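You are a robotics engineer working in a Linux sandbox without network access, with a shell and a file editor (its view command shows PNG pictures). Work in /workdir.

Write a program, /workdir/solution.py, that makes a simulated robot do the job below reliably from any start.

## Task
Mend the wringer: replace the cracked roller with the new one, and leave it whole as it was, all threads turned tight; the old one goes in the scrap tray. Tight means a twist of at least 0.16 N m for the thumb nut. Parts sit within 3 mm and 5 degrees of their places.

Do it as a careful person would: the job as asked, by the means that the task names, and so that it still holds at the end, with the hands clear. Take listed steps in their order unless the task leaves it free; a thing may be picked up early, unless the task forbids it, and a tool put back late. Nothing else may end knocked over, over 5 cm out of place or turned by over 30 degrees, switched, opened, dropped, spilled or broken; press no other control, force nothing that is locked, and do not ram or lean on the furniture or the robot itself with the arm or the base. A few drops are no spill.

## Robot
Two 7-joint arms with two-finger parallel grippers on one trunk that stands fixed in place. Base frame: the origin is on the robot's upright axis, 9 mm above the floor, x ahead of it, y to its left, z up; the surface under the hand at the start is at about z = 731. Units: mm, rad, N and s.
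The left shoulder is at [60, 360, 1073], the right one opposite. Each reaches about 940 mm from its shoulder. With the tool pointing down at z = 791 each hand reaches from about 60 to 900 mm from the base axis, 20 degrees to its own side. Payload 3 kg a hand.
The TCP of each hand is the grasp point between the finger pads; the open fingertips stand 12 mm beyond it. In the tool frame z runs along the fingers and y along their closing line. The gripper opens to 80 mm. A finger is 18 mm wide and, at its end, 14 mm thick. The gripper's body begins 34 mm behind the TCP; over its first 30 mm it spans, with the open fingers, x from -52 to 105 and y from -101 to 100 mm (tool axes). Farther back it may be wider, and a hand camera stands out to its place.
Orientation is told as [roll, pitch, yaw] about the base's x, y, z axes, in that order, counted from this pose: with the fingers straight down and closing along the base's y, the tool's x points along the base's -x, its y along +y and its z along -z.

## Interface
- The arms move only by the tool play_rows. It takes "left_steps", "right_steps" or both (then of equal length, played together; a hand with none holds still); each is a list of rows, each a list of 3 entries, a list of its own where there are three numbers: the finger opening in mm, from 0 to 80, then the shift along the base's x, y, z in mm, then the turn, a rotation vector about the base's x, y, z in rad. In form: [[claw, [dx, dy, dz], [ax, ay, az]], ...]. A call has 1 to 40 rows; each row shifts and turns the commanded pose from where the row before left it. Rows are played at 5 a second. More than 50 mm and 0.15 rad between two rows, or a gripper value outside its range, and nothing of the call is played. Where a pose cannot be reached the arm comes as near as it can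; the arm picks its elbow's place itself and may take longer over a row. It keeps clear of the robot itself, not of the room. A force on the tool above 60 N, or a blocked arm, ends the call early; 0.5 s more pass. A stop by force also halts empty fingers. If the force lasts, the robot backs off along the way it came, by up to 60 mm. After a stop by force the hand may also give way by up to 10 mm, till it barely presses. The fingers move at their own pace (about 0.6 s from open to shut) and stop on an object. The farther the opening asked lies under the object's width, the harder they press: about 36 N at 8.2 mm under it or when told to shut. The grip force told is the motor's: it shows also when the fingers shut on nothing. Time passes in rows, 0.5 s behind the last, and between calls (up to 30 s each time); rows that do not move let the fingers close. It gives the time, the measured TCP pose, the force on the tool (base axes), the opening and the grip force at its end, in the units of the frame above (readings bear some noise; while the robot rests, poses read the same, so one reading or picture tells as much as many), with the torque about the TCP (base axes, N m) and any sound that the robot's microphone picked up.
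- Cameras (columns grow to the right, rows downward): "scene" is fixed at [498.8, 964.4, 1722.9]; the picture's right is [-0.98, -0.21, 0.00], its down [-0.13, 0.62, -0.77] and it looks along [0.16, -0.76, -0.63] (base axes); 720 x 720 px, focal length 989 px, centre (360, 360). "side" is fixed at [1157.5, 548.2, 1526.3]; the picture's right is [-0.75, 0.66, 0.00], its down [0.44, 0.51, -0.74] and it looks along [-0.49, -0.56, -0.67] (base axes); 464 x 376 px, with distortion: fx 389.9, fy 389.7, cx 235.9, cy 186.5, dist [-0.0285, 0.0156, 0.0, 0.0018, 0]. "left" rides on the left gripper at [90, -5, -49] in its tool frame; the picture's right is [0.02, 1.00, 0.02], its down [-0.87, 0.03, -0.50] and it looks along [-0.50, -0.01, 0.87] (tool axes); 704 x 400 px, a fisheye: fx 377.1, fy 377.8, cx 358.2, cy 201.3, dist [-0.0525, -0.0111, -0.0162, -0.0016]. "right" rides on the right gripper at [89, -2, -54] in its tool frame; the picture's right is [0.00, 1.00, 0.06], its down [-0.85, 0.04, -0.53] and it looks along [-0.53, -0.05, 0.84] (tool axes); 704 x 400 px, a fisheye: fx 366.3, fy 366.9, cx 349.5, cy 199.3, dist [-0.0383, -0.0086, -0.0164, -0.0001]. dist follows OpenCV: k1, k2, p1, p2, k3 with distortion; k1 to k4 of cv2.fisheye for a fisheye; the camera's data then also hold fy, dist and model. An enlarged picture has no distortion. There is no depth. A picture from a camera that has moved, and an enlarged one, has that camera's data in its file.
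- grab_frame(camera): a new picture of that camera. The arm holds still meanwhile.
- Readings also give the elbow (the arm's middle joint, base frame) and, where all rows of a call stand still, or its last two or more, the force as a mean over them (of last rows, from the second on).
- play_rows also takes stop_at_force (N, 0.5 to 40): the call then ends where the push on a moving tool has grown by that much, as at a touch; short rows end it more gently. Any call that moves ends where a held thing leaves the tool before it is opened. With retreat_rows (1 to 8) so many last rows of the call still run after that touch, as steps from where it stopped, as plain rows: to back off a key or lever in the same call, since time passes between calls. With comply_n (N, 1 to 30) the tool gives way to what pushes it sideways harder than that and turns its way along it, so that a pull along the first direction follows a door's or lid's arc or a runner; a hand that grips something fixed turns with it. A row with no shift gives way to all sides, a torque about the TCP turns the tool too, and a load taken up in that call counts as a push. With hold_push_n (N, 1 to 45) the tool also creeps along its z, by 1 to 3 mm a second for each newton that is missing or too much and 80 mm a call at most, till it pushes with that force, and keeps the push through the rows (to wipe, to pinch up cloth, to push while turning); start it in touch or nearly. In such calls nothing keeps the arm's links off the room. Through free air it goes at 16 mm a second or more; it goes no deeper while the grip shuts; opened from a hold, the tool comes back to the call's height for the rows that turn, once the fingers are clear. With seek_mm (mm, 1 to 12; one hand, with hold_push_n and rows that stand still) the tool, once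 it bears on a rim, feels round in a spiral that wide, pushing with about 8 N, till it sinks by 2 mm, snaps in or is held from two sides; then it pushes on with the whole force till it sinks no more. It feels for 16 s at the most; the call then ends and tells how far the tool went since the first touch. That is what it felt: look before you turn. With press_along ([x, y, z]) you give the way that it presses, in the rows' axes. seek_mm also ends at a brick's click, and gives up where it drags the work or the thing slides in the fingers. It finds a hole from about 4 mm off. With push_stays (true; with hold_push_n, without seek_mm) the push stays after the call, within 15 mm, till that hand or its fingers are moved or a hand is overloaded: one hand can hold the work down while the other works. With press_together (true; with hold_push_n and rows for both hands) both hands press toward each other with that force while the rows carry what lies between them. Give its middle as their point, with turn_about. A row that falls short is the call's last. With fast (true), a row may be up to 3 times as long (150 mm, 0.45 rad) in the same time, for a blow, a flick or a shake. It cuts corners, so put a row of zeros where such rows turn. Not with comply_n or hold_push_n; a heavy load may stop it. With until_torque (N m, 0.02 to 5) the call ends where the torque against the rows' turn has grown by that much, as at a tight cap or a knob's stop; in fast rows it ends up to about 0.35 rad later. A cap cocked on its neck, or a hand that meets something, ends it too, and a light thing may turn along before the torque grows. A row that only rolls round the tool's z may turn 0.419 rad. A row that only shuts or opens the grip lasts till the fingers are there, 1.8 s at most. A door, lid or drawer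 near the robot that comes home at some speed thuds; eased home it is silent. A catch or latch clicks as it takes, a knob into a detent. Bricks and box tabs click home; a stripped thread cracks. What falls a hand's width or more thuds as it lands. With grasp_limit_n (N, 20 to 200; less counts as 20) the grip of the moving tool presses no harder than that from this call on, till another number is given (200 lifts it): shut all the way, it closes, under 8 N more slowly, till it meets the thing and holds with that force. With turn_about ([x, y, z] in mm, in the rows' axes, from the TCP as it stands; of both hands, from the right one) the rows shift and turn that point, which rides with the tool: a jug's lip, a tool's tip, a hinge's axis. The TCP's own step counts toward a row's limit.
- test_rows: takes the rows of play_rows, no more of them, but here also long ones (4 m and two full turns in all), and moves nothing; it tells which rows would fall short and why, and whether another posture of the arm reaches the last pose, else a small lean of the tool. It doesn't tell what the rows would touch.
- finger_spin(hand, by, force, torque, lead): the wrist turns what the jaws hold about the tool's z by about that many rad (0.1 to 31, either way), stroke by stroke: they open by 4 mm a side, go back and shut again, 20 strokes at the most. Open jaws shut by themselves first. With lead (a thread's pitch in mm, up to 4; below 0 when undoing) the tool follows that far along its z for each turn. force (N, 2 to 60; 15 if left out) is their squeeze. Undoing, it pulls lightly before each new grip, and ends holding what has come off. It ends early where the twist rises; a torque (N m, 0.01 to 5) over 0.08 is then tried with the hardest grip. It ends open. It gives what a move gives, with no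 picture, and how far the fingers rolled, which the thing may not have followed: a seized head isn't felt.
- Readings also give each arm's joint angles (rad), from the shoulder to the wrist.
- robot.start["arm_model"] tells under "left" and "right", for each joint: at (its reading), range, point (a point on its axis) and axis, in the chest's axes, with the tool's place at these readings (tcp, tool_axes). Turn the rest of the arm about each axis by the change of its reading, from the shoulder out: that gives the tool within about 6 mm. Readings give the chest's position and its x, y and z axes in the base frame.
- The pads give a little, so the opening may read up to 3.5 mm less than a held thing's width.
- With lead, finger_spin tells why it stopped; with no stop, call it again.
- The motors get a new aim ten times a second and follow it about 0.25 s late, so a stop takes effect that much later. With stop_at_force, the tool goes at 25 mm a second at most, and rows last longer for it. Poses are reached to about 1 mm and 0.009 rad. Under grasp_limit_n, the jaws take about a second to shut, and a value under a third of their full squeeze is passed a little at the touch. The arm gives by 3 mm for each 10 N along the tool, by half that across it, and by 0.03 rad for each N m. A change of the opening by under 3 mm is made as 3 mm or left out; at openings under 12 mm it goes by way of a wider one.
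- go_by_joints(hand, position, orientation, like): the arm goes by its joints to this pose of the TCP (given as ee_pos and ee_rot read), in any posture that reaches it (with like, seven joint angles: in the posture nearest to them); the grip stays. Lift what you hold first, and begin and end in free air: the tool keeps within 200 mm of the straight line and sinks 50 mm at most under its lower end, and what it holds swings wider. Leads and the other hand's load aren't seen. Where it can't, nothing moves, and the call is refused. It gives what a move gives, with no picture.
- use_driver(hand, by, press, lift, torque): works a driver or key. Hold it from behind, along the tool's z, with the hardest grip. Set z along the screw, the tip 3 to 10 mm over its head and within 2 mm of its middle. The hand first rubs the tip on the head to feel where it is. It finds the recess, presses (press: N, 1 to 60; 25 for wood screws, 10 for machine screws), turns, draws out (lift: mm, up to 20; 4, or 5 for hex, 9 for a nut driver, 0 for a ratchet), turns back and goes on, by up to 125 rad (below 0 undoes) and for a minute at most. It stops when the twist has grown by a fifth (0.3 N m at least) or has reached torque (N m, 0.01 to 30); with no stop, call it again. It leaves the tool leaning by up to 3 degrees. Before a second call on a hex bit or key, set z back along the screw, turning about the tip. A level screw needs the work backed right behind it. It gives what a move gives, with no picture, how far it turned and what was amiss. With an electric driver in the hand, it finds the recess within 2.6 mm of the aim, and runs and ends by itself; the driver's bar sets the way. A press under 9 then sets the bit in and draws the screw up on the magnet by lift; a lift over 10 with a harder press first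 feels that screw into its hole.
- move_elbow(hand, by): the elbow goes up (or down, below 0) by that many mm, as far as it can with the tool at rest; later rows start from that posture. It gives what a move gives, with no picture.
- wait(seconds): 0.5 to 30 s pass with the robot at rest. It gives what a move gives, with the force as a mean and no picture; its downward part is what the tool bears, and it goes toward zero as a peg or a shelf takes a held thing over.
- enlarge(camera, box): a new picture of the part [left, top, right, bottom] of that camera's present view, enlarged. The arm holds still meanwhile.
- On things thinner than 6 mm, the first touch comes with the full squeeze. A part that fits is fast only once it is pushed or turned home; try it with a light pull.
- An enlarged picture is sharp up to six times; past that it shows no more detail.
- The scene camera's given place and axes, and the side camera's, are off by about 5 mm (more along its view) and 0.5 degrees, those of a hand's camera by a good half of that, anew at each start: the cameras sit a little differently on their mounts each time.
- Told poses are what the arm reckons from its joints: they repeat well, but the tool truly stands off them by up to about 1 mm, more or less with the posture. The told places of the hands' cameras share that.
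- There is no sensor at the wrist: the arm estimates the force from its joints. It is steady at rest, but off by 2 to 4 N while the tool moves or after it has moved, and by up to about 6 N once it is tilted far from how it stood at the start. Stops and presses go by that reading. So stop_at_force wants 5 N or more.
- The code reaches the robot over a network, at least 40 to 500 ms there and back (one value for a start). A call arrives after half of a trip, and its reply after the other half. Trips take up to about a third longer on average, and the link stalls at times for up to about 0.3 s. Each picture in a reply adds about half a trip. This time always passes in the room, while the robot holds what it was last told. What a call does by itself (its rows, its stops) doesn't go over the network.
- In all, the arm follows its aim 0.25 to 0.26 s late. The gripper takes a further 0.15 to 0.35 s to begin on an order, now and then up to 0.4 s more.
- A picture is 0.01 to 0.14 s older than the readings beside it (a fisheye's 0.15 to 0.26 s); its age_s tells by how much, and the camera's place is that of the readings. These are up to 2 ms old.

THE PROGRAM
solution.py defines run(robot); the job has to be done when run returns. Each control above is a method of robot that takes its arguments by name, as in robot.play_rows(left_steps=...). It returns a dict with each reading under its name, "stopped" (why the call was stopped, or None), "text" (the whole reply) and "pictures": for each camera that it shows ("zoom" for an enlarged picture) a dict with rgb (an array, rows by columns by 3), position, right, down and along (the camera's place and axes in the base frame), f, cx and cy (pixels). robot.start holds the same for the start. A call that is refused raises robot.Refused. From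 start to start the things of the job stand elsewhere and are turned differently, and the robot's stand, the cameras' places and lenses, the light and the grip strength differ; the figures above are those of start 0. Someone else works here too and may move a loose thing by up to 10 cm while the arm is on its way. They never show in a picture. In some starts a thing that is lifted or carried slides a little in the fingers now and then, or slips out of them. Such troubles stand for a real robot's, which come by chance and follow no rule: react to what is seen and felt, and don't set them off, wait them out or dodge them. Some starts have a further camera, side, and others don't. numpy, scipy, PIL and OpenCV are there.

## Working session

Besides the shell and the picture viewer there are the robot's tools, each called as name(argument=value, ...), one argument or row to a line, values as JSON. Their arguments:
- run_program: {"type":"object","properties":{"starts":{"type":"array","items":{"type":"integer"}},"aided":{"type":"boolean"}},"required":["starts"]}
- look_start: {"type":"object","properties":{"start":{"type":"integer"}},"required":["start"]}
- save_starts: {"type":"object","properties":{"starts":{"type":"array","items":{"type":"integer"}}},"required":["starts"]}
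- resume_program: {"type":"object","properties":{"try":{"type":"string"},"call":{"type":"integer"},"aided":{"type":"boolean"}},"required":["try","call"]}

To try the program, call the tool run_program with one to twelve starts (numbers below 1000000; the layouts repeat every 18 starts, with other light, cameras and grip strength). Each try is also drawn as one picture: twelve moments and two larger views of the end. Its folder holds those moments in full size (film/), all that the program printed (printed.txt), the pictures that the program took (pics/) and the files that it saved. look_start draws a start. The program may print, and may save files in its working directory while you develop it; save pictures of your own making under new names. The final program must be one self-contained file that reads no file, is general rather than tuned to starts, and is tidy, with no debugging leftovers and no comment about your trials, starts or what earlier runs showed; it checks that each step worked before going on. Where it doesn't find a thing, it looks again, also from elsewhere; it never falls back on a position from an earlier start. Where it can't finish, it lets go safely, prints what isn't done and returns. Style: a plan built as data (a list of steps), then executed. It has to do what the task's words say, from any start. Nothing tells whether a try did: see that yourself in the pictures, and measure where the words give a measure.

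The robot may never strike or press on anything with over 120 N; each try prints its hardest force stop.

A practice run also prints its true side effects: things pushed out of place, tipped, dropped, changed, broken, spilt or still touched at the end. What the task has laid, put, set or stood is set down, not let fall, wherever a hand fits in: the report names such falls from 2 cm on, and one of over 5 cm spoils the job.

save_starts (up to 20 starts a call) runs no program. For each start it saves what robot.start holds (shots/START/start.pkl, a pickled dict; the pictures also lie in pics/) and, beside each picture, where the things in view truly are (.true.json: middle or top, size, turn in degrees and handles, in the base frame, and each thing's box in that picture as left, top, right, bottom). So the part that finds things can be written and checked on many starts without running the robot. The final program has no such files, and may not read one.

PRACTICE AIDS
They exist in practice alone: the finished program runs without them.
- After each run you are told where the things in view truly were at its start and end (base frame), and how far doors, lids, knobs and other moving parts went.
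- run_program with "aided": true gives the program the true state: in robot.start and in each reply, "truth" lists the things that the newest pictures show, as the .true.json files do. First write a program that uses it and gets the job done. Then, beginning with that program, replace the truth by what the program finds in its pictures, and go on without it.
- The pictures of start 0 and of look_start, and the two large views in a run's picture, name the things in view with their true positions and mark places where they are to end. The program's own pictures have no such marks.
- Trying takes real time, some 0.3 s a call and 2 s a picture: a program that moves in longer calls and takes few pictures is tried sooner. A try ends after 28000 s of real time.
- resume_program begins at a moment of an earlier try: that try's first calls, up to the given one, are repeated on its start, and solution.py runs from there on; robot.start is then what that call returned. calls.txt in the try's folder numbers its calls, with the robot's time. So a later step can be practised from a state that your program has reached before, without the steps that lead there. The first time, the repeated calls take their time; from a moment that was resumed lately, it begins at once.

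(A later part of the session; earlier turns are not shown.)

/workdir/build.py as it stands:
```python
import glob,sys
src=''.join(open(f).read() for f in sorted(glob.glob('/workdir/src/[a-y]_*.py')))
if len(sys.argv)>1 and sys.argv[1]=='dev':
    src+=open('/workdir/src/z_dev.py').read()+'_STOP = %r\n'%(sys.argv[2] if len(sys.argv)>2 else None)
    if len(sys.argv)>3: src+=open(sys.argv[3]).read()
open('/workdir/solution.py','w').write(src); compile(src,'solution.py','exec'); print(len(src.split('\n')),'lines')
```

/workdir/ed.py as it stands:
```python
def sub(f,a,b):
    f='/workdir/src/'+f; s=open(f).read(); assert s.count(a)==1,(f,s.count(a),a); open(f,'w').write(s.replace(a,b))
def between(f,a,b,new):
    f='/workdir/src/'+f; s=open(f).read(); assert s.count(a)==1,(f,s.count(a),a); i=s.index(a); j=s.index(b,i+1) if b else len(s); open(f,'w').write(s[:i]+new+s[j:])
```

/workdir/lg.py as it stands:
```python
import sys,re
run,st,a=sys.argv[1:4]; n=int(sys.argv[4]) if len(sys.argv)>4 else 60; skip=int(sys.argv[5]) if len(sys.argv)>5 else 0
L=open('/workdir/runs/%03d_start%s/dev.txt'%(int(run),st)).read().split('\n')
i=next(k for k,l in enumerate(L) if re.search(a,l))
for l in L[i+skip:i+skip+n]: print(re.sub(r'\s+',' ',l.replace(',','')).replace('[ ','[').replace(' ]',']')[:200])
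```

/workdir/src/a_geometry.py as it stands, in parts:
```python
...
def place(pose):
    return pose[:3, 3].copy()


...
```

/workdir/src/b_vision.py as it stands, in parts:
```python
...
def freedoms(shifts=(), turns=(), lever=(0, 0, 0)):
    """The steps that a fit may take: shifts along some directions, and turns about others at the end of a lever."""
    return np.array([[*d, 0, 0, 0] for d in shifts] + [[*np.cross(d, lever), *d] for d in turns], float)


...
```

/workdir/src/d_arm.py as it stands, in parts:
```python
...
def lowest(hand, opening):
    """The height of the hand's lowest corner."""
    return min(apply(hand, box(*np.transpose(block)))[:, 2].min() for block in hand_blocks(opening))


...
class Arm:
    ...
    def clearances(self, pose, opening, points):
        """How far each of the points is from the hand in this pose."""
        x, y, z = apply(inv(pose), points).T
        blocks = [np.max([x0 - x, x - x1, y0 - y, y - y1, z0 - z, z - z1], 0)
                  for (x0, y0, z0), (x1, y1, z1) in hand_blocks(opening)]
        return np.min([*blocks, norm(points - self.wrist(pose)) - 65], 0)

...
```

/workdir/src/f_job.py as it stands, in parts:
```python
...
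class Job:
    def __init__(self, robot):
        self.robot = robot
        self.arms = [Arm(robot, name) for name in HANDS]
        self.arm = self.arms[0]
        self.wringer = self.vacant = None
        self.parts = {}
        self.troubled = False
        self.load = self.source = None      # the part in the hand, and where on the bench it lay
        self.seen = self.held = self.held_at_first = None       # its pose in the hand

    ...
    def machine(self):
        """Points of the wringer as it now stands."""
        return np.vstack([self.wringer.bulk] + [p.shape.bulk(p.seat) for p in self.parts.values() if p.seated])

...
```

```bash
cd /workdir && python lg.py 16 10 'STEP install' 110 | grep -v 'q=0.[012]' | cut -c1-165
```

```text
STEP install right block call 1 t 491.9
CHOOSE_GRASP right block right [0. 0. 11.05 0. -0.15 0.] True
 c2 t495.4 l 14 move [399.6 470.5 1082.7] [0.002 -0.002 0.004] F [0.1 -1.0 -3.7] Tz -0.24 w 40.4 0.1
 c3 t500.1 r 20 move [794.5 -264.6 833.6] [0.0 -0.15 1.693] F [0.2 -0.7 0.9] Tz 0.39 w 70.0 0.1
 c6 t505.4 r 16 move [676.1 -285.7 986.9] [-0.002 -0.002 0.127] F [0.6 0.3 -0.5] Tz 0.2 w 80.0 0.1
FIT 6 fit_lying right block q=0.36 d=[0. -0.87 -2.63] [-2.81 0. 0.] at [838.14 -241.06 747.2] err [1.93 -0.09 0.2] tilt 90 yaw -102.0/168 0.5s
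FIT 11 fit_lying right block q=0.53 d=[-0.91 0. -2.48] [0. 2.41 0.] at [838.01 -240.98 747.2] err [1.78 -0.11 0.2] tilt 90 yaw -102.0/-102 0.4s
CHOOSE_GRASP right block right [0. 4.5 -15.1 0.45 1.97 1.97] False
 c10 t516.8 r 19 move [852.8 -244.3 804.0] [-0.005 -0.351 1.363] F [-1.8 -0.3 -0.6] Tz 0.09 w 70.0 0.1
 c12 t518.7 r 1 move [853.3 -243.8 801.9] [0.009 -0.347 1.358] F [-1.2 -0.8 0.1] Tz 0.05 w 70.0 0.0
FIT 14 fit_lying right block q=0.56 d=[-1.37 0. 1.09] [0. 0.64 0.] at [837.23 -239.42 747.2] err [1.03 1.62 0.2] tilt 90 yaw -102.0/-101 0.4s
 c16 t521.5 r 1 move [852.4 -241.8 791.3] [0.005 -0.443 1.376] F [-0.7 0.0 -1.6] Tz 0.02 w 61.0 0.1
 c17 t524.1 r 10 feel [852.3 -242.2 751.5] [0.005 -0.443 1.376] F [-0.6 -1.6 -0.5] Tz 0.09 w 61.0 0.0
 c18 t525.9 r 2 jaws [852.3 -242.4 751.6] [0.0 -0.45 1.377] F [-0.7 -1.2 -0.8] Tz 0.14 w 44.8 35.4
FIT 15 check_grip right block q=0.76 d=[-0.05 0.4 -0.47] [-0. -0. -0.] at [837.96 -239.51 747.59] err [0.78 1.58 0.59] tilt 90 yaw -102.0/-101 0.4s
 c20 t527.9 r 5 feel [852.2 -242.1 771.3] [0.0 -0.449 1.377] F [-1.8 -1.0 -1.7] Tz -0.11 w 44.8 36.1
FREE_PLACE right block [610.19 57.91 747.2 1.11 -1.35 -1.35]
 c22 t533.0 r 22 move [625.6 55.3 786.0] [0.003 -0.45 1.377] F [-1.1 -0.7 -1.5] Tz 0.17 w 44.8 35.9
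FIT 16 check_grip right block q=0.63 d=[-0.81 0.06 -0.06] [-0. 0. -3.63] at [611.36 58.75 782.01] err [1.17 2.87 -0.05] tilt 90 yaw -101.0/-101 0.3s
 c25 t535.6 r 3 move [625.3 54.0 761.1] [0.007 -0.387 1.375] F [-1.0 -0.3 -0.3] Tz 0.22 w 44.8 35.5
 c26 t538.0 r 12 feel [625.7 54.7 752.0] [-0.002 -0.387 1.379] F [-1.3 -0.8 -1.1] Tz 0.06 w 44.8 36.2 stopped in row 9 (right hand): the force on the tool changed by
SET_DOWN right block 0.8
 c28 t540.4 r 2 jaws [625.2 54.5 752.0] [-0.002 -0.387 1.379] F [-1.6 -0.8 -1.5] Tz 0.0 w 60.0 0.0
 c29 t541.4 r 2 move [624.7 54.9 796.0] [-0.002 -0.386 1.379] F [-1.5 -0.7 -1.2] Tz -0.03 w 60.0 0.0
 c30 t544.5 r 13 move [516.2 -18.3 986.2] [-0.005 0.0 0.644] F [-0.6 -0.5 0.8] Tz 0.11 w 80.0 0.1
FIT 21 fit_lying right block q=0.34 d=[0. -3.4 -5.55] [-3.36 0. 0.] at [611.6 55.67 747.2] err [1.41 0.78 0.2] tilt 90 yaw -101.0/169 0.4s
FIT 26 fit_lying right block q=0.56 d=[-3.29 0. -5.55] [0. 3.06 0.] at [611.57 55.56 747.2] err [1.37 0.59 0.2] tilt 90 yaw -101.0/-101 0.4s
CHOOSE_GRASP right block right [0. 4.5 2.3 -0.55 -0.55 -1.5] False
 c34 t556.6 r 25 move [608.5 56.2 801.0] [-0.004 0.101 2.939] F [-0.7 0.7 0.4] Tz 0.08 w 70.0 0.0
FIT 29 fit_lying right block q=0.49 d=[0.6 0. 2.18] [0. 0.33 0.] at [609.32 55.4 747.2] err [-0.86 0.52 0.2] tilt 90 yaw -101.0/-101 0.5s
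 c38 t560.0 r 6 move [606.3 56.3 790.4] [-0.012 0.874 2.941] F [0.5 0.7 -1.3] Tz -0.2 w 41.8 0.1
 c39 t562.5 r 10 feel [606.2 56.5 750.9] [-0.011 0.873 2.941] F [-0.1 1.7 -2.0] Tz -0.17 w 41.8 0.0
 c40 t564.0 r 2 jaws [606.2 56.4 750.7] [-0.011 0.873 2.941] F [-0.2 1.6 -1.9] Tz -0.17 w 26.4 36.8
FIT 30 check_grip right block q=0.39 d=[0.2 -0.87 -0.52] [0. -0. -0.] at [609.87 55.52 746.33] err [-0.31 0.63 -0.67] tilt 90 yaw -101.0/-101 0.6s
 c42 t566.2 r 5 feel [606.7 56.5 770.6] [-0.011 0.873 2.941] F [-1.6 -0.3 -1.9] Tz -0.16 w 26.4 35.5
FREE_PLACE right block [805. -275. 771.73 0. 0. 2.94]
 c44 t573.7 r 34 move [804.4 -277.4 810.0] [0.0 -0.695 1.369] F [-1.1 -0.7 -1.0] Tz 0.12 w 26.4 36.0
 c46 t575.5 r 1 move [804.8 -279.3 810.0] [0.0 -0.695 1.369] F [-1.7 -0.7 -0.8] Tz 0.05 w 26.4 35.9
FIT 31 check_grip right block q=0.42 d=[-0.15 6.96 0.12] [-11.49 0. -0.] at [804.13 -281.74 806.36] err [-0.27 -2.84 1.56] tilt 0 yaw 169.0/168 0.6s
 c49 t578.4 r 3 move [805.8 -272.4 784.9] [-0.003 -0.501 1.37] F [-1.7 -0.8 -1.6] Tz 0.18 w 26.4 36.1
 c50 t580.4 r 12 feel [805.8 -271.3 777.6] [0.002 -0.494 1.368] F [-1.5 -1.5 -1.5] Tz 0.29 w 26.4 36.0 stopped in row 8 (right hand): the force on the tool changed b
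SET_DOWN right block 2.8
 c52 t582.8 r 2 jaws [805.9 -271.2 777.6] [0.002 -0.494 1.368] F [-1.4 -1.4 -1.7] Tz 0.29 w 41.4 0.1
 c53 t583.9 r 2 move [805.8 -271.0 821.9] [0.002 -0.494 1.368] F [-1.7 -0.2 -1.7] Tz 0.0 w 41.4 0.1
 c54 t588.1 r 18 move [686.4 -291.6 985.1] [-0.003 0.0 0.119] F [0.2 -1.4 -1.2] Tz 0.1 w 80.0 0.1
FIT 32 fit_lying right block q=0.56 d=[8.58 3.89 0.] [0. 0. 3.11] at [805.72 -276.64 771.73] err [1.72 -0.64 -0.37] tilt 0 yaw 169.0/169 0.4s
FIT 33 fit_lying right block q=0.35 d=[3.92 -8.53 0.] [0. 0. 3.01] at [805.77 -276.68 771.73] err [1.77 -0.68 -0.37] tilt 0 yaw 169.0/-101 0.5s
FIT 34 fit_lying right block q=0.56 d=[-8.58 -3.9 0.] [0. 0. 3.14] at [805.72 -276.64 771.73] err [1.72 -0.64 -0.37] tilt 0 yaw 169.0/-11 0.4s
FIT 35 fit_lying right block q=0.34 d=[-3.92 8.53 0.] [0. 0. 3.01] at [805.76 -276.67 771.73] err [1.76 -0.67 -0.37] tilt 0 yaw 169.0/79 0.5s
CHOOSE_GRASP right block right [0. 0. 11.05 0. -0.15 0.] True
 c58 t598.1 r 11 move [782.0 -278.5 843.1] [-0.002 -0.152 -0.194] F [-0.9 -1.0 1.3] Tz 0.24 w 70.0 0.0
 c60 t599.9 r 1 move [782.4 -279.5 844.6] [-0.002 -0.152 -0.194] F [-1.8 0.2 0.3] Tz 0.26 w 70.0 0.2
FIT 44 fit_lying right block q=0.77 d=[-0.65 -0.08 0.] [0. 0. -0.02] at [805.07 -276.59 771.73] err [1.07 -0.59 -0.37] tilt 0 yaw 169.0/-11 0.4s
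 c63 t604.0 r 10 move [805.2 -276.7 848.8] [0.005 -0.15 -0.195] F [0.7 -1.3 -0.3] Tz 0.22 w 42.0 0.0
 c64 t606.8 r 11 feel [805.1 -276.8 809.4] [0.005 -0.148 -0.195] F [-0.8 -0.4 -0.4] Tz 0.11 w 42.0 0.0
 c65 t608.7 r 7 feel [805.0 -276.4 782.9] [0.005 -0.148 -0.195] F [-0.2 0.3 0.7] Tz 0.28 w 42.0 0.0
 c66 t610.1 r 2 jaws [805.0 -276.4 782.8] [0.005 -0.148 -0.195] F [-0.3 0.1 0.8] Tz 0.28 w 25.6 36.1
FIT 45 check_grip right block q=0.80 d=[0.13 -0.01 -0.22] [-0. -0. 0.] at [805.24 -276.4 771.52] err [1.25 -0.33 -0.58] tilt 0 yaw 169.0/-11 0.4s
 c68 t612.1 r 5 feel [805.6 -276.8 803.5] [0.005 -0.148 -0.195] F [-0.6 -0.5 -1.2] Tz -0.03 w 25.6 36.0
 c69 t617.4 r 24 move [789.3 -60.9 942.3] [0.002 -0.145 1.683] F [-0.9 -0.9 -0.9] Tz 0.15 w 25.6 36.2
FIT 46 check_grip right block q=0.73 d=[-0.49 -0.22 -0.14] [0. -0.69 -0.] at [789.42 -61.26 930.37] err [0.34 0.87 0.28] tilt 0 yaw -84.0/96 0.4s
 c72 t619.9 r 2 move [789.5 -61.1 926.6] [0.004 -0.145 1.683] F [-0.7 -0.5 -0.5] Tz 0.18 w 25.6 36.5
 c73 t625.4 r 25 slide_in [790.4 -60.7 917.9] [0.0 -0.155 1.693] F [-2.6 2.5 0.8] Tz 0.19 w 25.6 36.3
 c74 t628.8 r 15 feel [789.9 -60.5 897.1] [-0.003 -0.152 1.693] F [-1.6 -0.6 0.2] Tz 0.24 w 25.6 35.5 stopped in row 14 (right hand): the force on the tool changed b
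SLIDE_IN right block [0.08 -0.22 -0.55 0. -0. 0.]
FIT 47 check_grip right block q=0.75 d=[-0.35 -0.05 0.19] [0. -0.18 -0.] at [790. -60.56 886.] err [0.03 0.55 -0.09] tilt 0 yaw -83.0/97 0.3s
 c77 t631.5 r 2 jaws [789.9 -60.5 897.1] [-0.003 -0.152 1.693] F [-1.6 -0.8 0.3] Tz 0.23 w 40.4 0.2
 c78 t632.4 r 2 move [789.6 -60.3 942.4] [-0.003 -0.152 1.693] F [0.0 0.2 -0.6] Tz 0.06 w 40.4 0.0
STEP stand clear call 78 t 632.4
 c79 t636.2 r 16 move [399.9 -469.3 1081.8] [0.007 0.004 0.002] F [-0.2 -0.1 -0.2] Tz 0.09 w 40.4 0.1
END 636.2
```

```bash
cd /workdir && awk 'length>120 {print FILENAME":"FNR": "$0}' src/[a-y]_*.py; python -m pyflakes --version 2>/dev/null
```

```text
src/f_job.py:44:         return min(*arm.clearances(hand, arm.opening, self.machine()), lowest(hand, arm.opening) - self.wringer.bench) < 14
src/f_job.py:275:             ways, spans = freedoms([x, y, z], [y], place(expected) - place(arm.pose)), [3 if part.end else 9, 1, 10, 0.25]
```

```bash
cd /workdir && python - <<'E'
from ed import *
sub('f_job.py','''        arm = self.arm
        return min(*arm.clearances(hand, arm.opening, self.machine()), lowest(hand, arm.opening) - self.wringer.bench) < 14''','''        room = self.arm.clearances(hand, self.arm.opening, self.machine()).min()
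        return min(room, lowest(hand, self.arm.opening) - self.wringer.bench) < 14''')
sub('f_job.py','''            ways, spans = freedoms([x, y, z], [y], place(expected) - place(arm.pose)), [3 if part.end else 9, 1, 10, 0.25]''','''            ways = freedoms([x, y, z], [y], place(expected) - place(arm.pose))
            spans = [3 if part.end else 9, 1, 10, 0.25]''')
E
python build.py dev
```

```text
1620 lines
```

run_program(
  starts=[101,102,103,104,105,106,107,108,109,110,111,112],
)

```text
start 101: the program ran to its end; ended at 943 s after 501 calls; force stops 0; side effects: none; picture: runs/017_start101/film.png
truly, at the start (base frame, mm): new roller middle [708.0, 208.0, 755.0], turned -107.0 degrees; bearing block middle [775.0, 2.0, 870.0], turned -94.0 degrees; bearing block middle [760.0, -222.0, 870.0], turned -94.0 degrees; pressure bar middle [768.0, -110.0, 899.0], turned -94.0 degrees; thumb nut middle [777.0, 32.0, 913.0], turned -94.0 degrees; thumb nut middle [758.0, -252.0, 913.0], turned -94.0 degrees; cracked roller middle [768.0, -110.0, 842.0], turned -94.0 degrees; scrap tray top [615.0, -373.0, 737.0], turned -105.0 degrees; scrap tray middle [615.0, -373.0, 747.0], turned -105.0 degrees
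truly, at the end (base frame, mm): new roller middle [768.0, -110.0, 841.0], turned -94.0 degrees; bearing block middle [775.0, 2.0, 869.0], turned -94.0 degrees; bearing block middle [760.0, -223.0, 869.0], turned -94.0 degrees; pressure bar middle [767.0, -110.0, 899.0], turned -94.0 degrees; thumb nut middle [777.0, 32.0, 913.0], turned 166.0 degrees; thumb nut middle [758.0, -252.0, 913.0], turned -87.0 degrees; cracked roller middle [611.0, -373.0, 756.0], turned -105.0 degrees; scrap tray top [615.0, -373.0, 737.0], turned -105.0 degrees; scrap tray middle [615.0, -373.0, 747.0], turned -105.0 degrees
truly, parts that move: wringer crank turns from 0 (shut) to 360 (open) degrees: -0 at the start, -0 to -0 on the way, -0 at the end
The wringer is mended.

start 102: the program ran to its end; ended at 1004 s after 430 calls; force stops 0; side effects: none; picture: runs/017_start102/film.png
truly, at the start (base frame, mm): new roller middle [734.0, 388.0, 761.0], turned -109.0 degrees; bearing block middle [777.0, 130.0, 876.0], turned -84.0 degrees; bearing block middle [802.0, -96.0, 876.0], turned -84.0 degrees; pressure bar middle [789.0, 17.0, 906.0], turned -84.0 degrees; thumb nut middle [773.0, 160.0, 920.0], turned -84.0 degrees; thumb nut middle [805.0, -126.0, 920.0], turned -84.0 degrees; cracked roller middle [789.0, 17.0, 848.0], turned -84.0 degrees; scrap tray top [677.0, -268.0, 742.0], turned -91.0 degrees; scrap tray middle [677.0, -268.0, 753.0], turned -91.0 degrees; wringer crank middle [791.0, -1.0, 813.0], turned to -0.0 degrees (shut 0.0, open 360.0)
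truly, at the end (base frame, mm): new roller middle [790.0, 17.0, 848.0], turned -84.0 degrees; bearing block middle [777.0, 130.0, 876.0], turned -84.0 degrees; bearing block middle [802.0, -97.0, 876.0], turned -84.0 degrees; pressure bar middle [788.0, 16.0, 906.0], turned -84.0 degrees; thumb nut middle [773.0, 160.0, 920.0], turned -31.0 degrees; thumb nut middle [805.0, -126.0, 920.0], turned -37.0 degrees; cracked roller middle [676.0, -267.0, 761.0], turned -91.0 degrees; scrap tray top [677.0, -268.0, 742.0], turned -91.0 degrees
truly, parts that move: wringer crank turns from 0 (shut) to 360 (open) degrees: -0 at the start, -0 to -0 on the way, -0 at the end
The wringer is mended.

start 103: the program ran to its end; ended at 480 s after 248 calls; force stops 0; side effects: none; picture: runs/017_start103/film.png
truly, at the start (base frame, mm): new roller middle [304.0, 559.0, 768.0], turned -54.0 degrees; bearing block middle [563.0, 557.0, 878.0], turned -49.0 degrees; bearing block middle [708.0, 389.0, 878.0], turned -49.0 degrees; pressure bar middle [635.0, 473.0, 907.0], turned -49.0 degrees; thumb nut middle [544.0, 580.0, 921.0], turned -49.0 degrees; thumb nut middle [727.0, 366.0, 921.0], turned -49.0 degrees; cracked roller middle [635.0, 473.0, 850.0], turned -49.0 degrees; scrap tray top [707.0, 176.0, 747.0], turned -49.0 degrees; roller cradle middle [304.0, 559.0, 750.0], turned -54.0 degrees; wringer crank middle [646.0, 460.0, 817.0], turned to -0.0 degrees (shut 0.0, open 360.0)
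truly, at the end (base frame, mm): new roller middle [304.0, 559.0, 768.0], turned -54.0 degrees; bearing block middle [448.0, 704.0, 766.0], turned -49.0 degrees; bearing block middle [508.0, 654.0, 766.0], turned -49.0 degrees; pressure bar middle [495.0, 404.0, 751.0], turned -72.0 degrees; thumb nut middle [436.0, 624.0, 750.0], turned -107.0 degrees; thumb nut middle [575.0, 343.0, 750.0], turned -127.0 degrees; cracked roller middle [705.0, 171.0, 766.0], turned -49.0 degrees; scrap tray top [708.0, 176.0, 747.0], turned -49.0 degrees; roller cradle middle [304.0, 559.0, 750.0], turned -54.0 degrees; wringer crank middle [646.0, 460.0, 817.0], turned to -0.0 degrees (shut 0.0, open 360.0)
truly, parts that move: wringer crank turns from 0 (shut) to 360 (open) degrees: -0 at the start, -0 to -0 on the way, -0 at the end
install new roller: the left hand was stopped on its way
install new roller: the left hand cannot reach [ 233.  485. 1008.]
install new roller: the left hand cannot reach [ 233.  485. 1008.]
install new roller: the left hand cannot reach [ 233.  485. 1008.]
install new roller: the left hand cannot reach [ 233.  485. 1008.]
install new roller: the left hand cannot reach [ 233.  485. 1008.]
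Not done: install new roller, install left block, install right block, install bar, run do

start 104: the program ran to its end; ended at 868 s after 426 calls; force stops 0; side effects: none; picture: runs/017_start104/film.png
truly, at the start (base frame, mm): new roller middle [684.0, 335.0, 772.0], turned -99.0 degrees; bearing block middle [783.0, 100.0, 889.0], turned -88.0 degrees; bearing block middle [793.0, -136.0, 889.0], turned -88.0 degrees; pressure bar middle [788.0, -18.0, 920.0], turned -88.0 degrees; thumb nut middle [782.0, 132.0, 934.0], turned -88.0 degrees; thumb nut middle [794.0, -167.0, 934.0], turned -88.0 degrees; cracked roller middle [788.0, -18.0, 860.0], turned -88.0 degrees; scrap tray top [655.0, -295.0, 750.0], turned -85.0 degrees; roller cradle middle [685.0, 335.0, 753.0], turned -99.0 degrees
truly, at the end (base frame, mm): new roller middle [788.0, -17.0, 860.0], turned -88.0 degrees; bearing block middle [783.0, 101.0, 889.0], turned -88.0 degrees; bearing block middle [793.0, -136.0, 889.0], turned -87.0 degrees; pressure bar middle [788.0, -17.0, 920.0], turned -88.0 degrees; thumb nut middle [782.0, 132.0, 934.0], turned -49.0 degrees; thumb nut middle [794.0, -167.0, 934.0], turned -74.0 degrees; cracked roller middle [652.0, -294.0, 770.0], turned -84.0 degrees; scrap tray top [656.0, -294.0, 750.0], turned -85.0 degrees
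truly, parts that move: wringer crank turns from 0 (shut) to 360 (open) degrees: -0 at the start, -0 to -0 on the way, -0 at the end
The wringer is mended.

start 105: the program ran to its end; ended at 954 s after 509 calls; force stops 0; side effects: none; picture: runs/017_start105/film.png
truly, at the start (base frame, mm): new roller middle [680.0, 98.0, 774.0], turned -90.0 degrees; bearing block middle [779.0, -16.0, 888.0], turned -94.0 degrees; bearing block middle [761.0, -244.0, 888.0], turned -94.0 degrees; pressure bar middle [770.0, -130.0, 918.0], turned -94.0 degrees; thumb nut middle [781.0, 14.0, 932.0], turned -94.0 degrees; thumb nut middle [759.0, -274.0, 932.0], turned -94.0 degrees; cracked roller middle [770.0, -130.0, 859.0], turned -94.0 degrees; scrap tray top [615.0, -396.0, 753.0], turned -86.0 degrees; scrap tray middle [615.0, -396.0, 764.0], turned -86.0 degrees
truly, at the end (base frame, mm): new roller middle [769.0, -131.0, 859.0], turned -94.0 degrees; bearing block middle [779.0, -17.0, 888.0], turned -94.0 degrees; bearing block middle [761.0, -245.0, 888.0], turned -94.0 degrees; pressure bar middle [771.0, -130.0, 917.0], turned -94.0 degrees; thumb nut middle [781.0, 14.0, 932.0], turned -138.0 degrees; thumb nut middle [759.0, -274.0, 932.0], turned 150.0 degrees; cracked roller middle [617.0, -397.0, 772.0], turned -85.0 degrees; scrap tray top [615.0, -396.0, 753.0], turned -86.0 degrees; scrap tray middle [615.0, -396.0, 764.0], turned -86.0 degrees
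truly, parts that move: wringer crank turns from 0 (shut) to 360 (open) degrees: -0 at the start, -0 to -0 on the way, -0 at the end
install bar: it slipped out of the fingers
The wringer is mended.

start 106: the program ran to its end; ended at 893 s after 452 calls; force stops 0; side effects: none; picture: runs/017_start106/film.png
truly, at the start (base frame, mm): new roller middle [733.0, 378.0, 762.0], turned -116.0 degrees; bearing block middle [775.0, 125.0, 879.0], turned -84.0 degrees; bearing block middle [797.0, -97.0, 879.0], turned -84.0 degrees; pressure bar middle [786.0, 14.0, 909.0], turned -84.0 degrees; thumb nut middle [773.0, 154.0, 922.0], turned -84.0 degrees; thumb nut middle [800.0, -127.0, 922.0], turned -84.0 degrees; cracked roller middle [786.0, 14.0, 852.0], turned -84.0 degrees; scrap tray top [671.0, -270.0, 748.0], turned -94.0 degrees; scrap tray middle [671.0, -270.0, 758.0], turned -94.0 degrees; roller cradle middle [801.0, 372.0, 750.0], turned -119.0 degrees
truly, at the end (base frame, mm): new roller middle [787.0, 14.0, 851.0], turned -84.0 degrees; bearing block middle [776.0, 125.0, 879.0], turned -84.0 degrees; bearing block middle [798.0, -98.0, 879.0], turned -84.0 degrees; pressure bar middle [786.0, 13.0, 908.0], turned -84.0 degrees; thumb nut middle [773.0, 154.0, 922.0], turned -119.0 degrees; thumb nut middle [800.0, -127.0, 922.0], turned -130.0 degrees; cracked roller middle [670.0, -269.0, 767.0], turned -95.0 degrees; scrap tray top [672.0, -270.0, 748.0], turned -95.0 degrees
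truly, parts that move: wringer crank turns from 0 (shut) to 360 (open) degrees: -0 at the start, -0 to -0 on the way, -0 at the end
The wringer is mended.

start 107: the program ran to its end; ended at 495 s after 260 calls; force stops 0; side effects: wringer old on the floor; wringer old was dropped, not set down; picture: runs/017_start107/film.png
truly, at the start (base frame, mm): new roller middle [711.0, 298.0, 761.0], turned -95.0 degrees; bearing block middle [770.0, 141.0, 874.0], turned -85.0 degrees; bearing block middle [790.0, -85.0, 874.0], turned -85.0 degrees; pressure bar middle [780.0, 28.0, 904.0], turned -85.0 degrees; thumb nut middle [767.0, 171.0, 917.0], turned -85.0 degrees; thumb nut middle [793.0, -115.0, 917.0], turned -85.0 degrees; cracked roller middle [780.0, 28.0, 846.0], turned -85.0 degrees; scrap tray top [661.0, -263.0, 741.0], turned -72.0 degrees; roller cradle middle [711.0, 298.0, 743.0], turned -95.0 degrees; wringer crank middle [781.0, 11.0, 811.0], turned to -0.0 degrees (shut 0.0, open 360.0)
truly, at the end (base frame, mm): new roller middle [711.0, 298.0, 761.0], turned -95.0 degrees; bearing block middle [635.0, 106.0, 760.0], turned -85.0 degrees; bearing block middle [795.0, -264.0, 760.0], turned -85.0 degrees; pressure bar middle [576.0, 356.0, 744.0], turned -96.0 degrees; thumb nut middle [615.0, 205.0, 743.0], turned 87.0 degrees; thumb nut middle [665.0, -34.0, 743.0], turned 8.0 degrees; cracked roller middle [1066.0, 438.0, 16.0], turned 121.0 degrees; scrap tray top [661.0, -263.0, 741.0], turned -72.0 degrees
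truly, parts that move: wringer crank turns from 0 (shut) to 360 (open) degrees: -0 at the start, -0 to -0 on the way, -0 at the end
scrap old roller: the roller did not come down on the tray's floor
scrap old roller: the roller did not come down on the tray's floor
scrap old roller: the roller did not come down on the tray's floor
scrap old roller: the roller did not come down on the tray's floor
scrap old roller: the roller did not come down on the tray's floor
scrap old roller: it slipped out of the fingers
Not done: scrap old roller, install new roller, install left block, install right block, i

start 108: the program ran to its end; ended at 978 s after 486 calls; force stops 0; side effects: none; picture: runs/017_start108/film.png
truly, at the start (base frame, mm): new roller middle [792.0, 205.0, 749.0], turned -101.0 degrees; bearing block middle [792.0, -29.0, 867.0], turned -96.0 degrees; bearing block middle [769.0, -252.0, 867.0], turned -96.0 degrees; pressure bar middle [780.0, -141.0, 897.0], turned -96.0 degrees; thumb nut middle [795.0, 1.0, 910.0], turned -96.0 degrees; thumb nut middle [766.0, -282.0, 910.0], turned -96.0 degrees; cracked roller middle [780.0, -141.0, 839.0], turned -96.0 degrees; scrap tray top [601.0, -423.0, 735.0], turned -106.0 degrees; scrap tray middle [601.0, -423.0, 745.0], turned -106.0 degrees; roller cradle middle [840.0, 154.0, 737.0], turned -96.0 degrees; wringer crank middle [779.0, -158.0, 805.0], turned to -0.0 degrees (shut 0.0, open 360.0)
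truly, at the end (base frame, mm): new roller middle [781.0, -141.0, 839.0], turned -96.0 degrees; bearing block middle [792.0, -29.0, 867.0], turned -96.0 degrees; bearing block middle [769.0, -253.0, 867.0], turned -96.0 degrees; pressure bar middle [781.0, -141.0, 896.0], turned -96.0 degrees; thumb nut middle [795.0, 1.0, 910.0], turned -104.0 degrees; thumb nut middle [766.0, -282.0, 910.0], turned -166.0 degrees; cracked roller middle [603.0, -421.0, 754.0], turned -106.0 degrees; scrap tray top [601.0, -423.0, 735.0], turned -106.0 degrees; scrap tray middle [601.0, -423.0, 745.0], turned -106.0 degrees
truly, parts that move: wringer crank turns from 0 (shut) to 360 (open) degrees: -0 at the start, -0 to -0 on the way, -0 at the end
The wringer is mended.

start 109: the program ran to its end; ended at 796 s after 404 calls; force stops 0; side effects: none; picture: runs/017_start109/film.png
truly, at the start (base frame, mm): new roller middle [650.0, 145.0, 764.0], turned -121.0 degrees; bearing block middle [777.0, 72.0, 888.0], turned -90.0 degrees; bearing block middle [775.0, -165.0, 888.0], turned -90.0 degrees; pressure bar middle [776.0, -47.0, 919.0], turned -90.0 degrees; thumb nut middle [778.0, 103.0, 934.0], turned -90.0 degrees; thumb nut middle [775.0, -197.0, 934.0], turned -90.0 degrees; cracked roller middle [776.0, -47.0, 859.0], turned -90.0 degrees; scrap tray top [629.0, -317.0, 749.0], turned -95.0 degrees; scrap tray middle [629.0, -317.0, 759.0], turned -95.0 degrees; roller cradle middle [632.0, 214.0, 751.0], turned -118.0 degrees
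truly, at the end (base frame, mm): new roller middle [776.0, -46.0, 858.0], turned -91.0 degrees; bearing block middle [777.0, 72.0, 888.0], turned -90.0 degrees; bearing block middle [776.0, -166.0, 888.0], turned -90.0 degrees; pressure bar middle [777.0, -46.0, 919.0], turned -90.0 degrees; thumb nut middle [778.0, 103.0, 934.0], turned -50.0 degrees; thumb nut middle [775.0, -197.0, 934.0], turned -100.0 degrees; cracked roller middle [627.0, -316.0, 768.0], turned -94.0 degrees; scrap tray top [630.0, -317.0, 749.0], turned -95.0 degrees; scrap tray middle [630.0, -317.0, 759.0], turned -95.0 degrees
truly, parts that move: wringer crank turns from 0 (shut) to 360 (open) degrees: -0 at the start, -0 to -0 on the way, -0 at the end
The wringer is mended.

start 110: the program ran to its end; ended at 936 s after 451 calls; force stops 0; side effects: none; picture: runs/017_start110/film.png
truly, at the start (base frame, mm): new roller middle [664.0, 267.0, 748.0], turned -59.0 degrees; bearing block middle [787.0, 26.0, 865.0], turned -91.0 degrees; bearing block middle [783.0, -197.0, 865.0], turned -91.0 degrees; pressure bar middle [785.0, -86.0, 894.0], turned -91.0 degrees; thumb nut middle [788.0, 55.0, 908.0], turned -91.0 degrees; thumb nut middle [782.0, -227.0, 908.0], turned -91.0 degrees; cracked roller middle [785.0, -86.0, 837.0], turned -91.0 degrees; scrap tray top [636.0, -361.0, 734.0], turned -99.0 degrees
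truly, at the end (base frame, mm): new roller middle [786.0, -86.0, 837.0], turned -91.0 degrees; bearing block middle [787.0, 26.0, 865.0], turned -91.0 degrees; bearing block middle [782.0, -197.0, 865.0], turned -91.0 degrees; pressure bar middle [785.0, -86.0, 894.0], turned -91.0 degrees; thumb nut middle [788.0, 55.0, 908.0], turned -151.0 degrees; thumb nut middle [782.0, -227.0, 908.0], turned -102.0 degrees; cracked roller middle [636.0, -358.0, 752.0], turned -100.0 degrees; scrap tray top [636.0, -361.0, 734.0], turned -99.0 degrees; scrap tray middle [636.0, -361.0, 744.0], turned -99.0 degrees
truly, parts that move: wringer crank turns from 0 (shut) to 360 (open) degrees: -0 at the start, -0 to -0 on the way, -0 at the end
The wringer is mended.

start 111: the program ran to its end; ended at 573 s after 243 calls; force stops 0; side effects: wringer new on the floor; picture: runs/017_start111/film.png
truly, at the start (base frame, mm): new roller middle [707.0, 174.0, 752.0], turned -89.0 degrees; bearing block middle [780.0, 44.0, 870.0], turned -90.0 degrees; bearing block middle [780.0, -181.0, 870.0], turned -90.0 degrees; pressure bar middle [780.0, -68.0, 900.0], turned -90.0 degrees; thumb nut middle [780.0, 74.0, 914.0], turned -90.0 degrees; thumb nut middle [780.0, -211.0, 914.0], turned -90.0 degrees; cracked roller middle [780.0, -68.0, 842.0], turned -90.0 degrees; scrap tray top [626.0, -374.0, 738.0], turned -80.0 degrees; roller cradle middle [636.0, 149.0, 740.0], turned -102.0 degrees; scrap tray middle [626.0, -374.0, 748.0], turned -80.0 degrees
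truly, at the end (base frame, mm): new roller middle [221.0, 363.0, 13.0], turned -13.0 degrees; bearing block middle [794.0, 266.0, 757.0], turned -90.0 degrees; bearing block middle [645.0, -86.0, 757.0], turned -90.0 degrees; pressure bar middle [756.0, -396.0, 741.0], turned -68.0 degrees; thumb nut middle [644.0, -4.0, 740.0], turned -48.0 degrees; thumb nut middle [665.0, -155.0, 740.0], turned -126.0 degrees; cracked roller middle [629.0, -373.0, 757.0], turned -81.0 degrees; scrap tray top [627.0, -374.0, 738.0], turned -80.0 degrees; wringer crank middle [780.0, -86.0, 808.0], turned to -0.0 degrees (shut 0.0, open 360.0); scrap tray middle [627.0, -374.0, 748.0], turned -80.0 degrees; hand wringer leaflet middle [1083.0, -63.0, 860.0], turned -73.0 degrees
truly, parts that move: wringer crank turns from 0 (shut) to 360 (open) degrees: -0 at the start, -0 to -0 on the way, -0 at the end
install new roller: it slipped out of the fingers
(sample(view.tones, inner) - sample(view.tones, outer)), 0.04, 0.3)
                        ~~~~~~^^^^^^^^^^^^^^^^^^^
  File "solution.py", line 168, in sample
    return cv2.remap(image, pixels.astype(np.float32), None, cv2.INTER_LINEAR, borderMode=cv2.BORDER_REPLICATE)
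           ~~~~~~~~~^^^^^^^^^^^^^^^^^^^^^^^^^^^^^^^^^^^^^^^^^^^^^^^^^^^^^^^^^^^^^^^^^^^^^^^^^^^^^^^^^^^^^^^^^^^
cv2.error: OpenCV(4.12.0) /io/opencv/modules/imgproc/src/imgwarp.cpp:1713: error: (-215:Assertion failed) dst.cols < SHRT_MAX && dst.rows < SHRT_MAX && src.cols < SHRT_MAX && src.rows < SHRT_MAX in function 'remap'

start 112: the program ran to its end; ended at 515 s after 257 calls; force stops 0; side effects: none; picture: runs/017_start112/film.png
truly, at the start (base frame, mm): new roller middle [689.0, 131.0, 767.0], turned -86.0 degrees; bearing block middle [775.0, 50.0, 891.0], turned -91.0 degrees; bearing block middle [773.0, -186.0, 891.0], turned -91.0 degrees; pressure bar middle [774.0, -68.0, 922.0], turned -91.0 degrees; thumb nut middle [776.0, 81.0, 936.0], turned -91.0 degrees; thumb nut middle [773.0, -217.0, 936.0], turned -91.0 degrees; cracked roller middle [774.0, -68.0, 862.0], turned -91.0 degrees; scrap tray top [627.0, -331.0, 752.0], turned -85.0 degrees
truly, at the end (base frame, mm): new roller middle [689.0, 131.0, 767.0], turned -86.0 degrees; bearing block middle [764.0, 295.0, 772.0], turned -91.0 degrees; bearing block middle [605.0, -26.0, 772.0], turned -91.0 degrees; pressure bar middle [755.0, -455.0, 756.0], turned -79.0 degrees; thumb nut middle [784.0, 215.0, 755.0], turned -27.0 degrees; thumb nut middle [645.0, -105.0, 755.0], turned -120.0 degrees; cracked roller middle [621.0, -608.0, 768.0], turned -63.0 degrees; scrap tray top [631.0, -332.0, 752.0], turned -85.0 degrees; scrap tray middle [631.0, -332.0, 763.0], turned -85.0 degrees
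truly, parts that move: wringer crank turns from 0 (shut) to 360 (open) degrees: -0 at the start, -0 to -0 on the way, -0 at the end
scrap old roller: the roller did not come down on the tray's floor
scrap old roller: the roller did not come down on the tray's floor
scrap old roller: the roller did not come down on the tray's floor
scrap old roller: the roller did not come down on the tray's floor
scrap old roller: the roller did not come down on the tray's floor
scrap old roller: the roller did not come down on the tray's floor
Not done: scrap old roller, install new roller, install left block, install right block, i
```

```bash
cd /workdir
python lg.py 17 107 'STEP scrap' 34 | cut -c1-160; echo; python lg.py 17 112 'STEP scrap' 22 6 | cut -c1-160
```

```text
STEP scrap old roller call 193 t 380.8
 c194 t384.9 l 16 move [400.3 470.3 1083.5] [0.002 -0.005 -0.002] F [1.6 -1.5 0.0] Tz 0.09 w 40.5 0.0
 c195 t390.3 r 21 move [778.7 28.1 898.9] [-0.267 0.08 1.64] F [0.8 1.9 -2.4] Tz 0.14 w 70.5 0.2
 c196 t391.6 r 1 move [779.1 28.0 902.8] [-0.265 0.08 1.64] F [0.8 1.8 -2.7] Tz 0.01 w 53.5 0.1
 c197 t394.9 r 14 feel [779.0 27.8 848.0] [-0.265 0.08 1.64] F [0.5 1.4 -1.1] Tz 0.1 w 53.5 0.1
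 c198 t396.3 r 2 jaws [779.1 27.8 848.3] [-0.265 0.08 1.64] F [0.2 0.9 -1.4] Tz 0.1 w 37.0 40.0
FIT 24 check_grip old roller q=0.92 d=[0. -0.04 -0.59] [-0. -0. 0.05] at [780.14 27.64 844.7] 0.2s
 c200 t399.1 r 10 feel [779.5 27.9 894.6] [-0.265 0.08 1.64] F [1.2 2.0 -7.4] Tz -0.18 w 37.0 40.0
 c201 t402.9 r 15 move [465.8 -401.4 990.1] [-0.005 -0.005 1.642] F [0.9 2.2 -6.1] Tz 0.07 w 36.8 39.9
FIT 25 fit_lying tray q=0.62 d=[-2.14 3.72 0.] [0. 0. -2.73] at [662.2 -263.24 735.89] 0.3s
 c205 t408.1 r 14 move [661.5 -261.9 824.8] [-0.002 0.085 1.861] F [0.2 2.0 -5.8] Tz 0.09 w 36.8 40.7
FIT 26 check_grip old roller q=0.62 d=[0.65 -1.01 12.18] [-0. -0.89 0.] at [662.28 -261.51 833.25] 0.3s
 c208 t410.9 r 4 move [661.9 -263.4 788.1] [-0.007 0.092 1.861] F [-0.5 1.8 -5.8] Tz 0.16 w 36.8 40.0
 c209 t413.3 r 21 feel [662.7 -263.3 770.3] [0.005 0.096 1.864] F [-0.5 0.7 -6.5] Tz 0.15 w 36.8 40.0 stopped in row 9 (right hand): the force on the tool chang
SET_DOWN old roller 20.4
PRINT scrap old roller: the roller did not come down on the tray's floor
 c211 t416.7 r 9 feel [662.3 -263.3 809.7] [0.0 0.103 1.855] F [-0.2 2.3 -7.4] Tz -0.06 w 36.8 40.2
 c212 t419.9 r 11 move [500.0 -440.2 989.7] [0.0 0.01 1.852] F [0.7 2.0 -5.7] Tz 0.09 w 36.8 40.1
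FIT 27 fit_lying tray q=0.50 d=[-5. 8.67 0.] [0. 0. -1.35] at [658.47 -262.58 735.89] 0.4s
 c216 t425.3 r 14 move [658.1 -263.0 813.3] [0.0 0.105 1.876] F [0.6 1.0 -4.9] Tz 0.16 w 36.8 40.0
FIT 28 check_grip old roller q=0.86 d=[-0.01 -0.94 4.35] [0. -0.1 -0.] at [659.72 -262.03 825.29] 0.3s
 c219 t427.9 r 3 move [658.0 -263.2 783.4] [0.0 0.105 1.878] F [1.0 3.3 -5.7] Tz 0.06 w 36.8 39.4
 c220 t430.1 r 21 feel [658.5 -263.8 767.8] [0.0 0.101 1.885] F [-0.3 0.8 -5.7] Tz -0.07 w 37.0 40.0 stopped in row 8 (right hand): the force on the tool change
SET_DOWN old roller 22.5
PRINT scrap old roller: the roller did not come down on the tray's floor
 c222 t433.6 r 9 feel [659.0 -263.4 808.2] [-0.002 0.099 1.885] F [0.1 1.2 -6.3] Tz 0.15 w 37.0 39.8
 c223 t436.9 r 11 move [502.8 -443.9 990.4] [-0.002 0.001 1.885] F [-0.3 2.0 -6.5] Tz 0.21 w 36.5 40.0
FIT 29 fit_lying tray q=0.67 d=[-5.23 6.39 0.] [0. 0. -2.47] at [660.7 -262.05 735.89] 0.3s
 c227 t442.1 r 14 move [660.7 -262.0 808.4] [-0.002 0.105 1.864] F [0.9 1.1 -6.2] Tz 0.15 w 36.2 40.0
FIT 30 check_grip old roller q=0.92 d=[-0.03 0.69 1.75] [0. -0.16 0.] at [661.69 -261.27 823.23] 0.3s
 c230 t444.8 r 3 move [661.0 -261.8 781.8] [0.0 0.106 1.866] F [0.5 0.7 -5.6] Tz 0.03 w 36.2 40.2
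 c231 t447.0 r 21 feel [660.4 -263.3 766.9] [-0.005 0.094 1.867] F [0.4 0.7 -6.7] Tz 0.16 w 36.2 40.4 stopped in row 8 (right hand): the force on the tool chang
SET_DOWN old roller 23.7
PRINT scrap old roller: the roller did not come down on the tray's floor

FIT 24 check_grip old roller q=0.95 d=[0. -0.1 0.47] [-0. -0. 0.12] at [773.41 -67.9 861.91] 0.2s
 c176 t374.6 r 10 feel [773.6 -67.9 912.0] [-0.003 0.077 1.563] F [-0.5 -0.3 -4.8] Tz -0.13 w 38.1 63.0
 c177 t378.4 r 15 move [391.6 -437.9 1008.5] [0.0 -0.002 1.562] F [-0.1 0.5 -4.0] Tz -0.15 w 38.1 63.6
 c179 t380.4 r 1 move [393.1 -438.0 1009.8] [0.0 -0.002 1.562] F [-0.5 -1.2 -5.4] Tz -0.27 w 38.1 62.6
FIT 25 fit_lying tray q=0.52 d=[-5.48 11.54 0.] [0. 0. 0.75] at [623.91 -331.34 748.3] 0.3s
 c183 t386.2 r 14 move [624.0 -331.3 836.5] [-0.002 0.077 1.665] F [-0.4 -1.1 -4.1] Tz -0.06 w 38.1 62.7
FIT 26 check_grip old roller q=0.79 d=[2.64 -0.38 9.91] [0. 1.78 -0.] at [624.23 -329.14 844.52] 0.3s
 c186 t389.4 r 3 move [624.4 -333.8 801.5] [0.003 0.045 1.663] F [0.2 -0.6 -2.9] Tz -0.02 w 38.1 62.8
 c187 t392.6 r 21 feel [623.9 -333.4 774.3] [-0.009 0.05 1.66] F [0.4 0.4 -3.4] Tz 0.0 w 38.1 62.8 stopped in row 13 (right hand): the force on the tool changed
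SET_DOWN old roller 10.5
PRINT scrap old roller: the roller did not come down on the tray's floor
 c189 t396.2 r 9 feel [624.1 -333.4 814.0] [-0.005 0.044 1.658] F [-0.7 0.1 -4.9] Tz -0.05 w 38.1 63.1
 c190 t399.5 r 11 move [400.4 -461.7 1008.6] [0.009 -0.004 1.66] F [-0.1 -0.8 -3.5] Tz -0.09 w 38.1 63.4
FIT 27 fit_lying tray q=0.69 d=[-5.88 6.12 0.] [0. 0. 0.69] at [624.34 -331.32 748.3] 0.3s
 c194 t405.3 r 14 move [624.9 -334.6 825.4] [0.007 0.037 1.658] F [1.0 -1.1 -5.4] Tz 0.2 w 38.1 63.7
 c196 t407.4 r 1 move [624.0 -333.3 827.0] [0.003 0.049 1.657] F [-0.1 -0.4 -4.8] Tz -0.23 w 38.1 63.0
FIT 28 check_grip old roller q=0.94 d=[0.09 -0.36 4.58] [-0. -0.18 -0.] at [624.56 -330.7 839.36] 0.3s
 c199 t410.4 r 3 move [624.3 -332.9 796.4] [-0.005 0.052 1.658] F [0.2 -1.6 -4.7] Tz 0.04 w 38.1 63.1
 c200 t413.3 r 21 feel [624.9 -334.1 774.2] [0.003 0.051 1.658] F [1.3 -0.6 -3.5] Tz 0.11 w 38.1 63.1 stopped in row 11 (right hand): the force on the tool chan
SET_DOWN old roller 15.0
PRINT scrap old roller: the roller did not come down on the tray's floor
 c202 t416.9 r 9 feel [624.5 -334.2 814.1] [0.003 0.049 1.658] F [0.9 -0.2 -4.0] Tz -0.17 w 38.1 63.7
```

```bash
cd /workdir && python lg.py 17 111 'STEP install new' 24 | cut -c1-180; echo; grep -A8 'STEP install new' runs/017_start103/dev.txt | cut -c1-330
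```

```text
STEP install new roller call 200 t 472.8
CHOOSE_GRASP new roller left [0. 0. 3. 0. 0.08 0.] True
 c201 t477.6 r 6 move [399.8 -470.3 1082.8] [-0.009 0.0 -0.003] F [0.9 -0.4 0.2] Tz -0.15 w 80.1 0.0
 c202 t482.9 l 20 move [706.4 210.6 806.5] [0.003 0.096 -1.533] F [0.3 1.3 -0.2] Tz 0.27 w 70.2 0.2
FIT 28 fit_lying new roller q=0.18 d=[0.78 2.03 -0.01] [-0.01 0. -0.65] at [706.93 173.07 754.08] 0.6s
FIT 29 fit_lying new roller q=0.36 d=[-0.48 -0.04 -1.3] [-0. 1.97 -0.11] at [706.98 172.61 752.77] 1.4s
 c205 t488.8 l 1 move [706.2 172.9 801.2] [0.005 0.063 -1.548] F [-0.2 1.8 0.0] Tz 0.17 w 53.2 0.0
 c206 t492.2 l 12 feel [705.8 172.9 756.0] [0.005 0.063 -1.548] F [0.2 0.7 0.4] Tz 0.07 w 53.2 0.2
 c207 t494.5 l 2 jaws [705.6 173.0 756.4] [0.005 0.063 -1.548] F [0.2 1.8 0.6] Tz 0.04 w 36.0 59.6
FIT 30 check_grip new roller q=0.79 d=[0. 0.08 -0.13] [0. -0. 0.14] at [705.7 172.58 752.64] 0.3s
 c209 t497.5 l 5 feel [705.9 172.8 776.3] [0.005 0.063 -1.548] F [0.1 0.9 -4.3] Tz 0.03 w 36.0 59.7
 c210 t500.3 l 16 move [740.1 58.4 967.4] [0.185 0.064 -1.546] F [0.9 0.8 -1.0] Tz 0.16 w 0.0 46.2 heard: thud thud stopped in row 8 (left hand): the held thing left the tool; the 
PRINT install new roller: it slipped out of the fingers
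 c212 t503.5 l 2 jaws [740.0 58.7 967.4] [0.187 0.064 -1.546] F [1.0 0.8 -0.3] Tz 0.18 w 13.9 0.1
 c213 t506.3 l 9 feel [739.8 59.2 1006.8] [0.185 0.064 -1.546] F [-0.3 1.6 0.9] Tz 0.09 w 13.9 0.0
 c214 t510.5 l 12 move [637.8 81.4 993.4] [-0.002 0.002 -0.413] F [-0.9 1.8 -0.3] Tz 0.15 w 80.1 0.1
FIT 31 fit_lying new roller q=0.22 d=[4.08 2.99 0.] [0. 0. -1.78] at [551.88 -396.02 753.31] 0.6s
FIT 32 fit_lying new roller q=0.13 d=[-9.86 0.45 -7.04] [-0. 0.14 0.02] at [551.44 -405.88 746.27] 1.6s
FIT 33 fit_lying new roller q=0.10 d=[-11.8 7.3 0.] [0. 0. -1.84] at [553.08 -112.03 753.31] 0.6s
FIT 34 fit_lying new roller q=0.12 d=[3.94 -0.33 5.79] [-0. -1.71 -0.11] at [553.41 -108.09 759.1] 1.4s
FIT 35 fit_lying new roller q=0.10 d=[-15.08 5.68 0.] [0. 0. 4.2] at [553.21 -24.61 753.31] 0.6s
FIT 36 fit_lying new roller q=0.12 d=[3.71 0.58 -9.17] [-0.01 -4.17 -0.3] at [552.64 -20.9 744.13] 1.3s
 c220 t523.2 l 5 move [573.3 -25.0 993.2] [-0.002 0.002 -0.613] F [1.0 1.1 0.7] Tz 0.27 w 80.1 0.1
FIT 37 fit_lying new roller q=0.13 d=[-4.65 -0.95 0.] [0. 0. 4.6] at [850.6 -69.71 753.31] 0.6s

STEP install new roller call 198 t 403.1
CHOOSE_GRASP new roller left [0.   0.   3.   0.   0.08 0.  ] True
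 c199 t410.0 l 20 move [280.3, 591.2, 818.0] [-0.002, 0.084, -0.946] F [0.7, -1.2, 0.1] Tz -0.19 w 69.9 0.1
 c201 t412.1 l 1 move [281.6, 590.0, 819.6] [0.002, 0.091, -0.937] F [1.0, -1.0, -0.7] Tz -0.32 w 69.9 0.1
FIT 28 fit_lying new roller q=0.27 d=[ 0.38  0.12 -0.  ] [-0.    0.   -0.09] at [302.96 560.32 765.96]  0.6s
FIT 29 fit_lying new roller q=0.23 d=[-0.09  0.05  1.  ] [ 0.    0.55 -0.03] at [302.98 560.21 766.97]  1.4s
 c204 t421.9 l 17 move [239.3, 495.5, 1004.9] [0.009, 0.009, 0.51] F [-1.3, 0.0, 0.5] Tz -0.06 w 80.0 0.1 stops so far: 1 stopped in row 17 (left hand): the arm was blocked (arm near the robot's body); the commanded pose is now the measured one
PRINT install new roller: the left hand was stopped on its way
 c206 t424.2 l 2 jaws [239.3, 495.6, 1004.3] [0.007, 0.011, 0.506] F [-0.6, 0.6, -0.2] Tz -0.14 w 80.0 0.0 stops so far: 1
```

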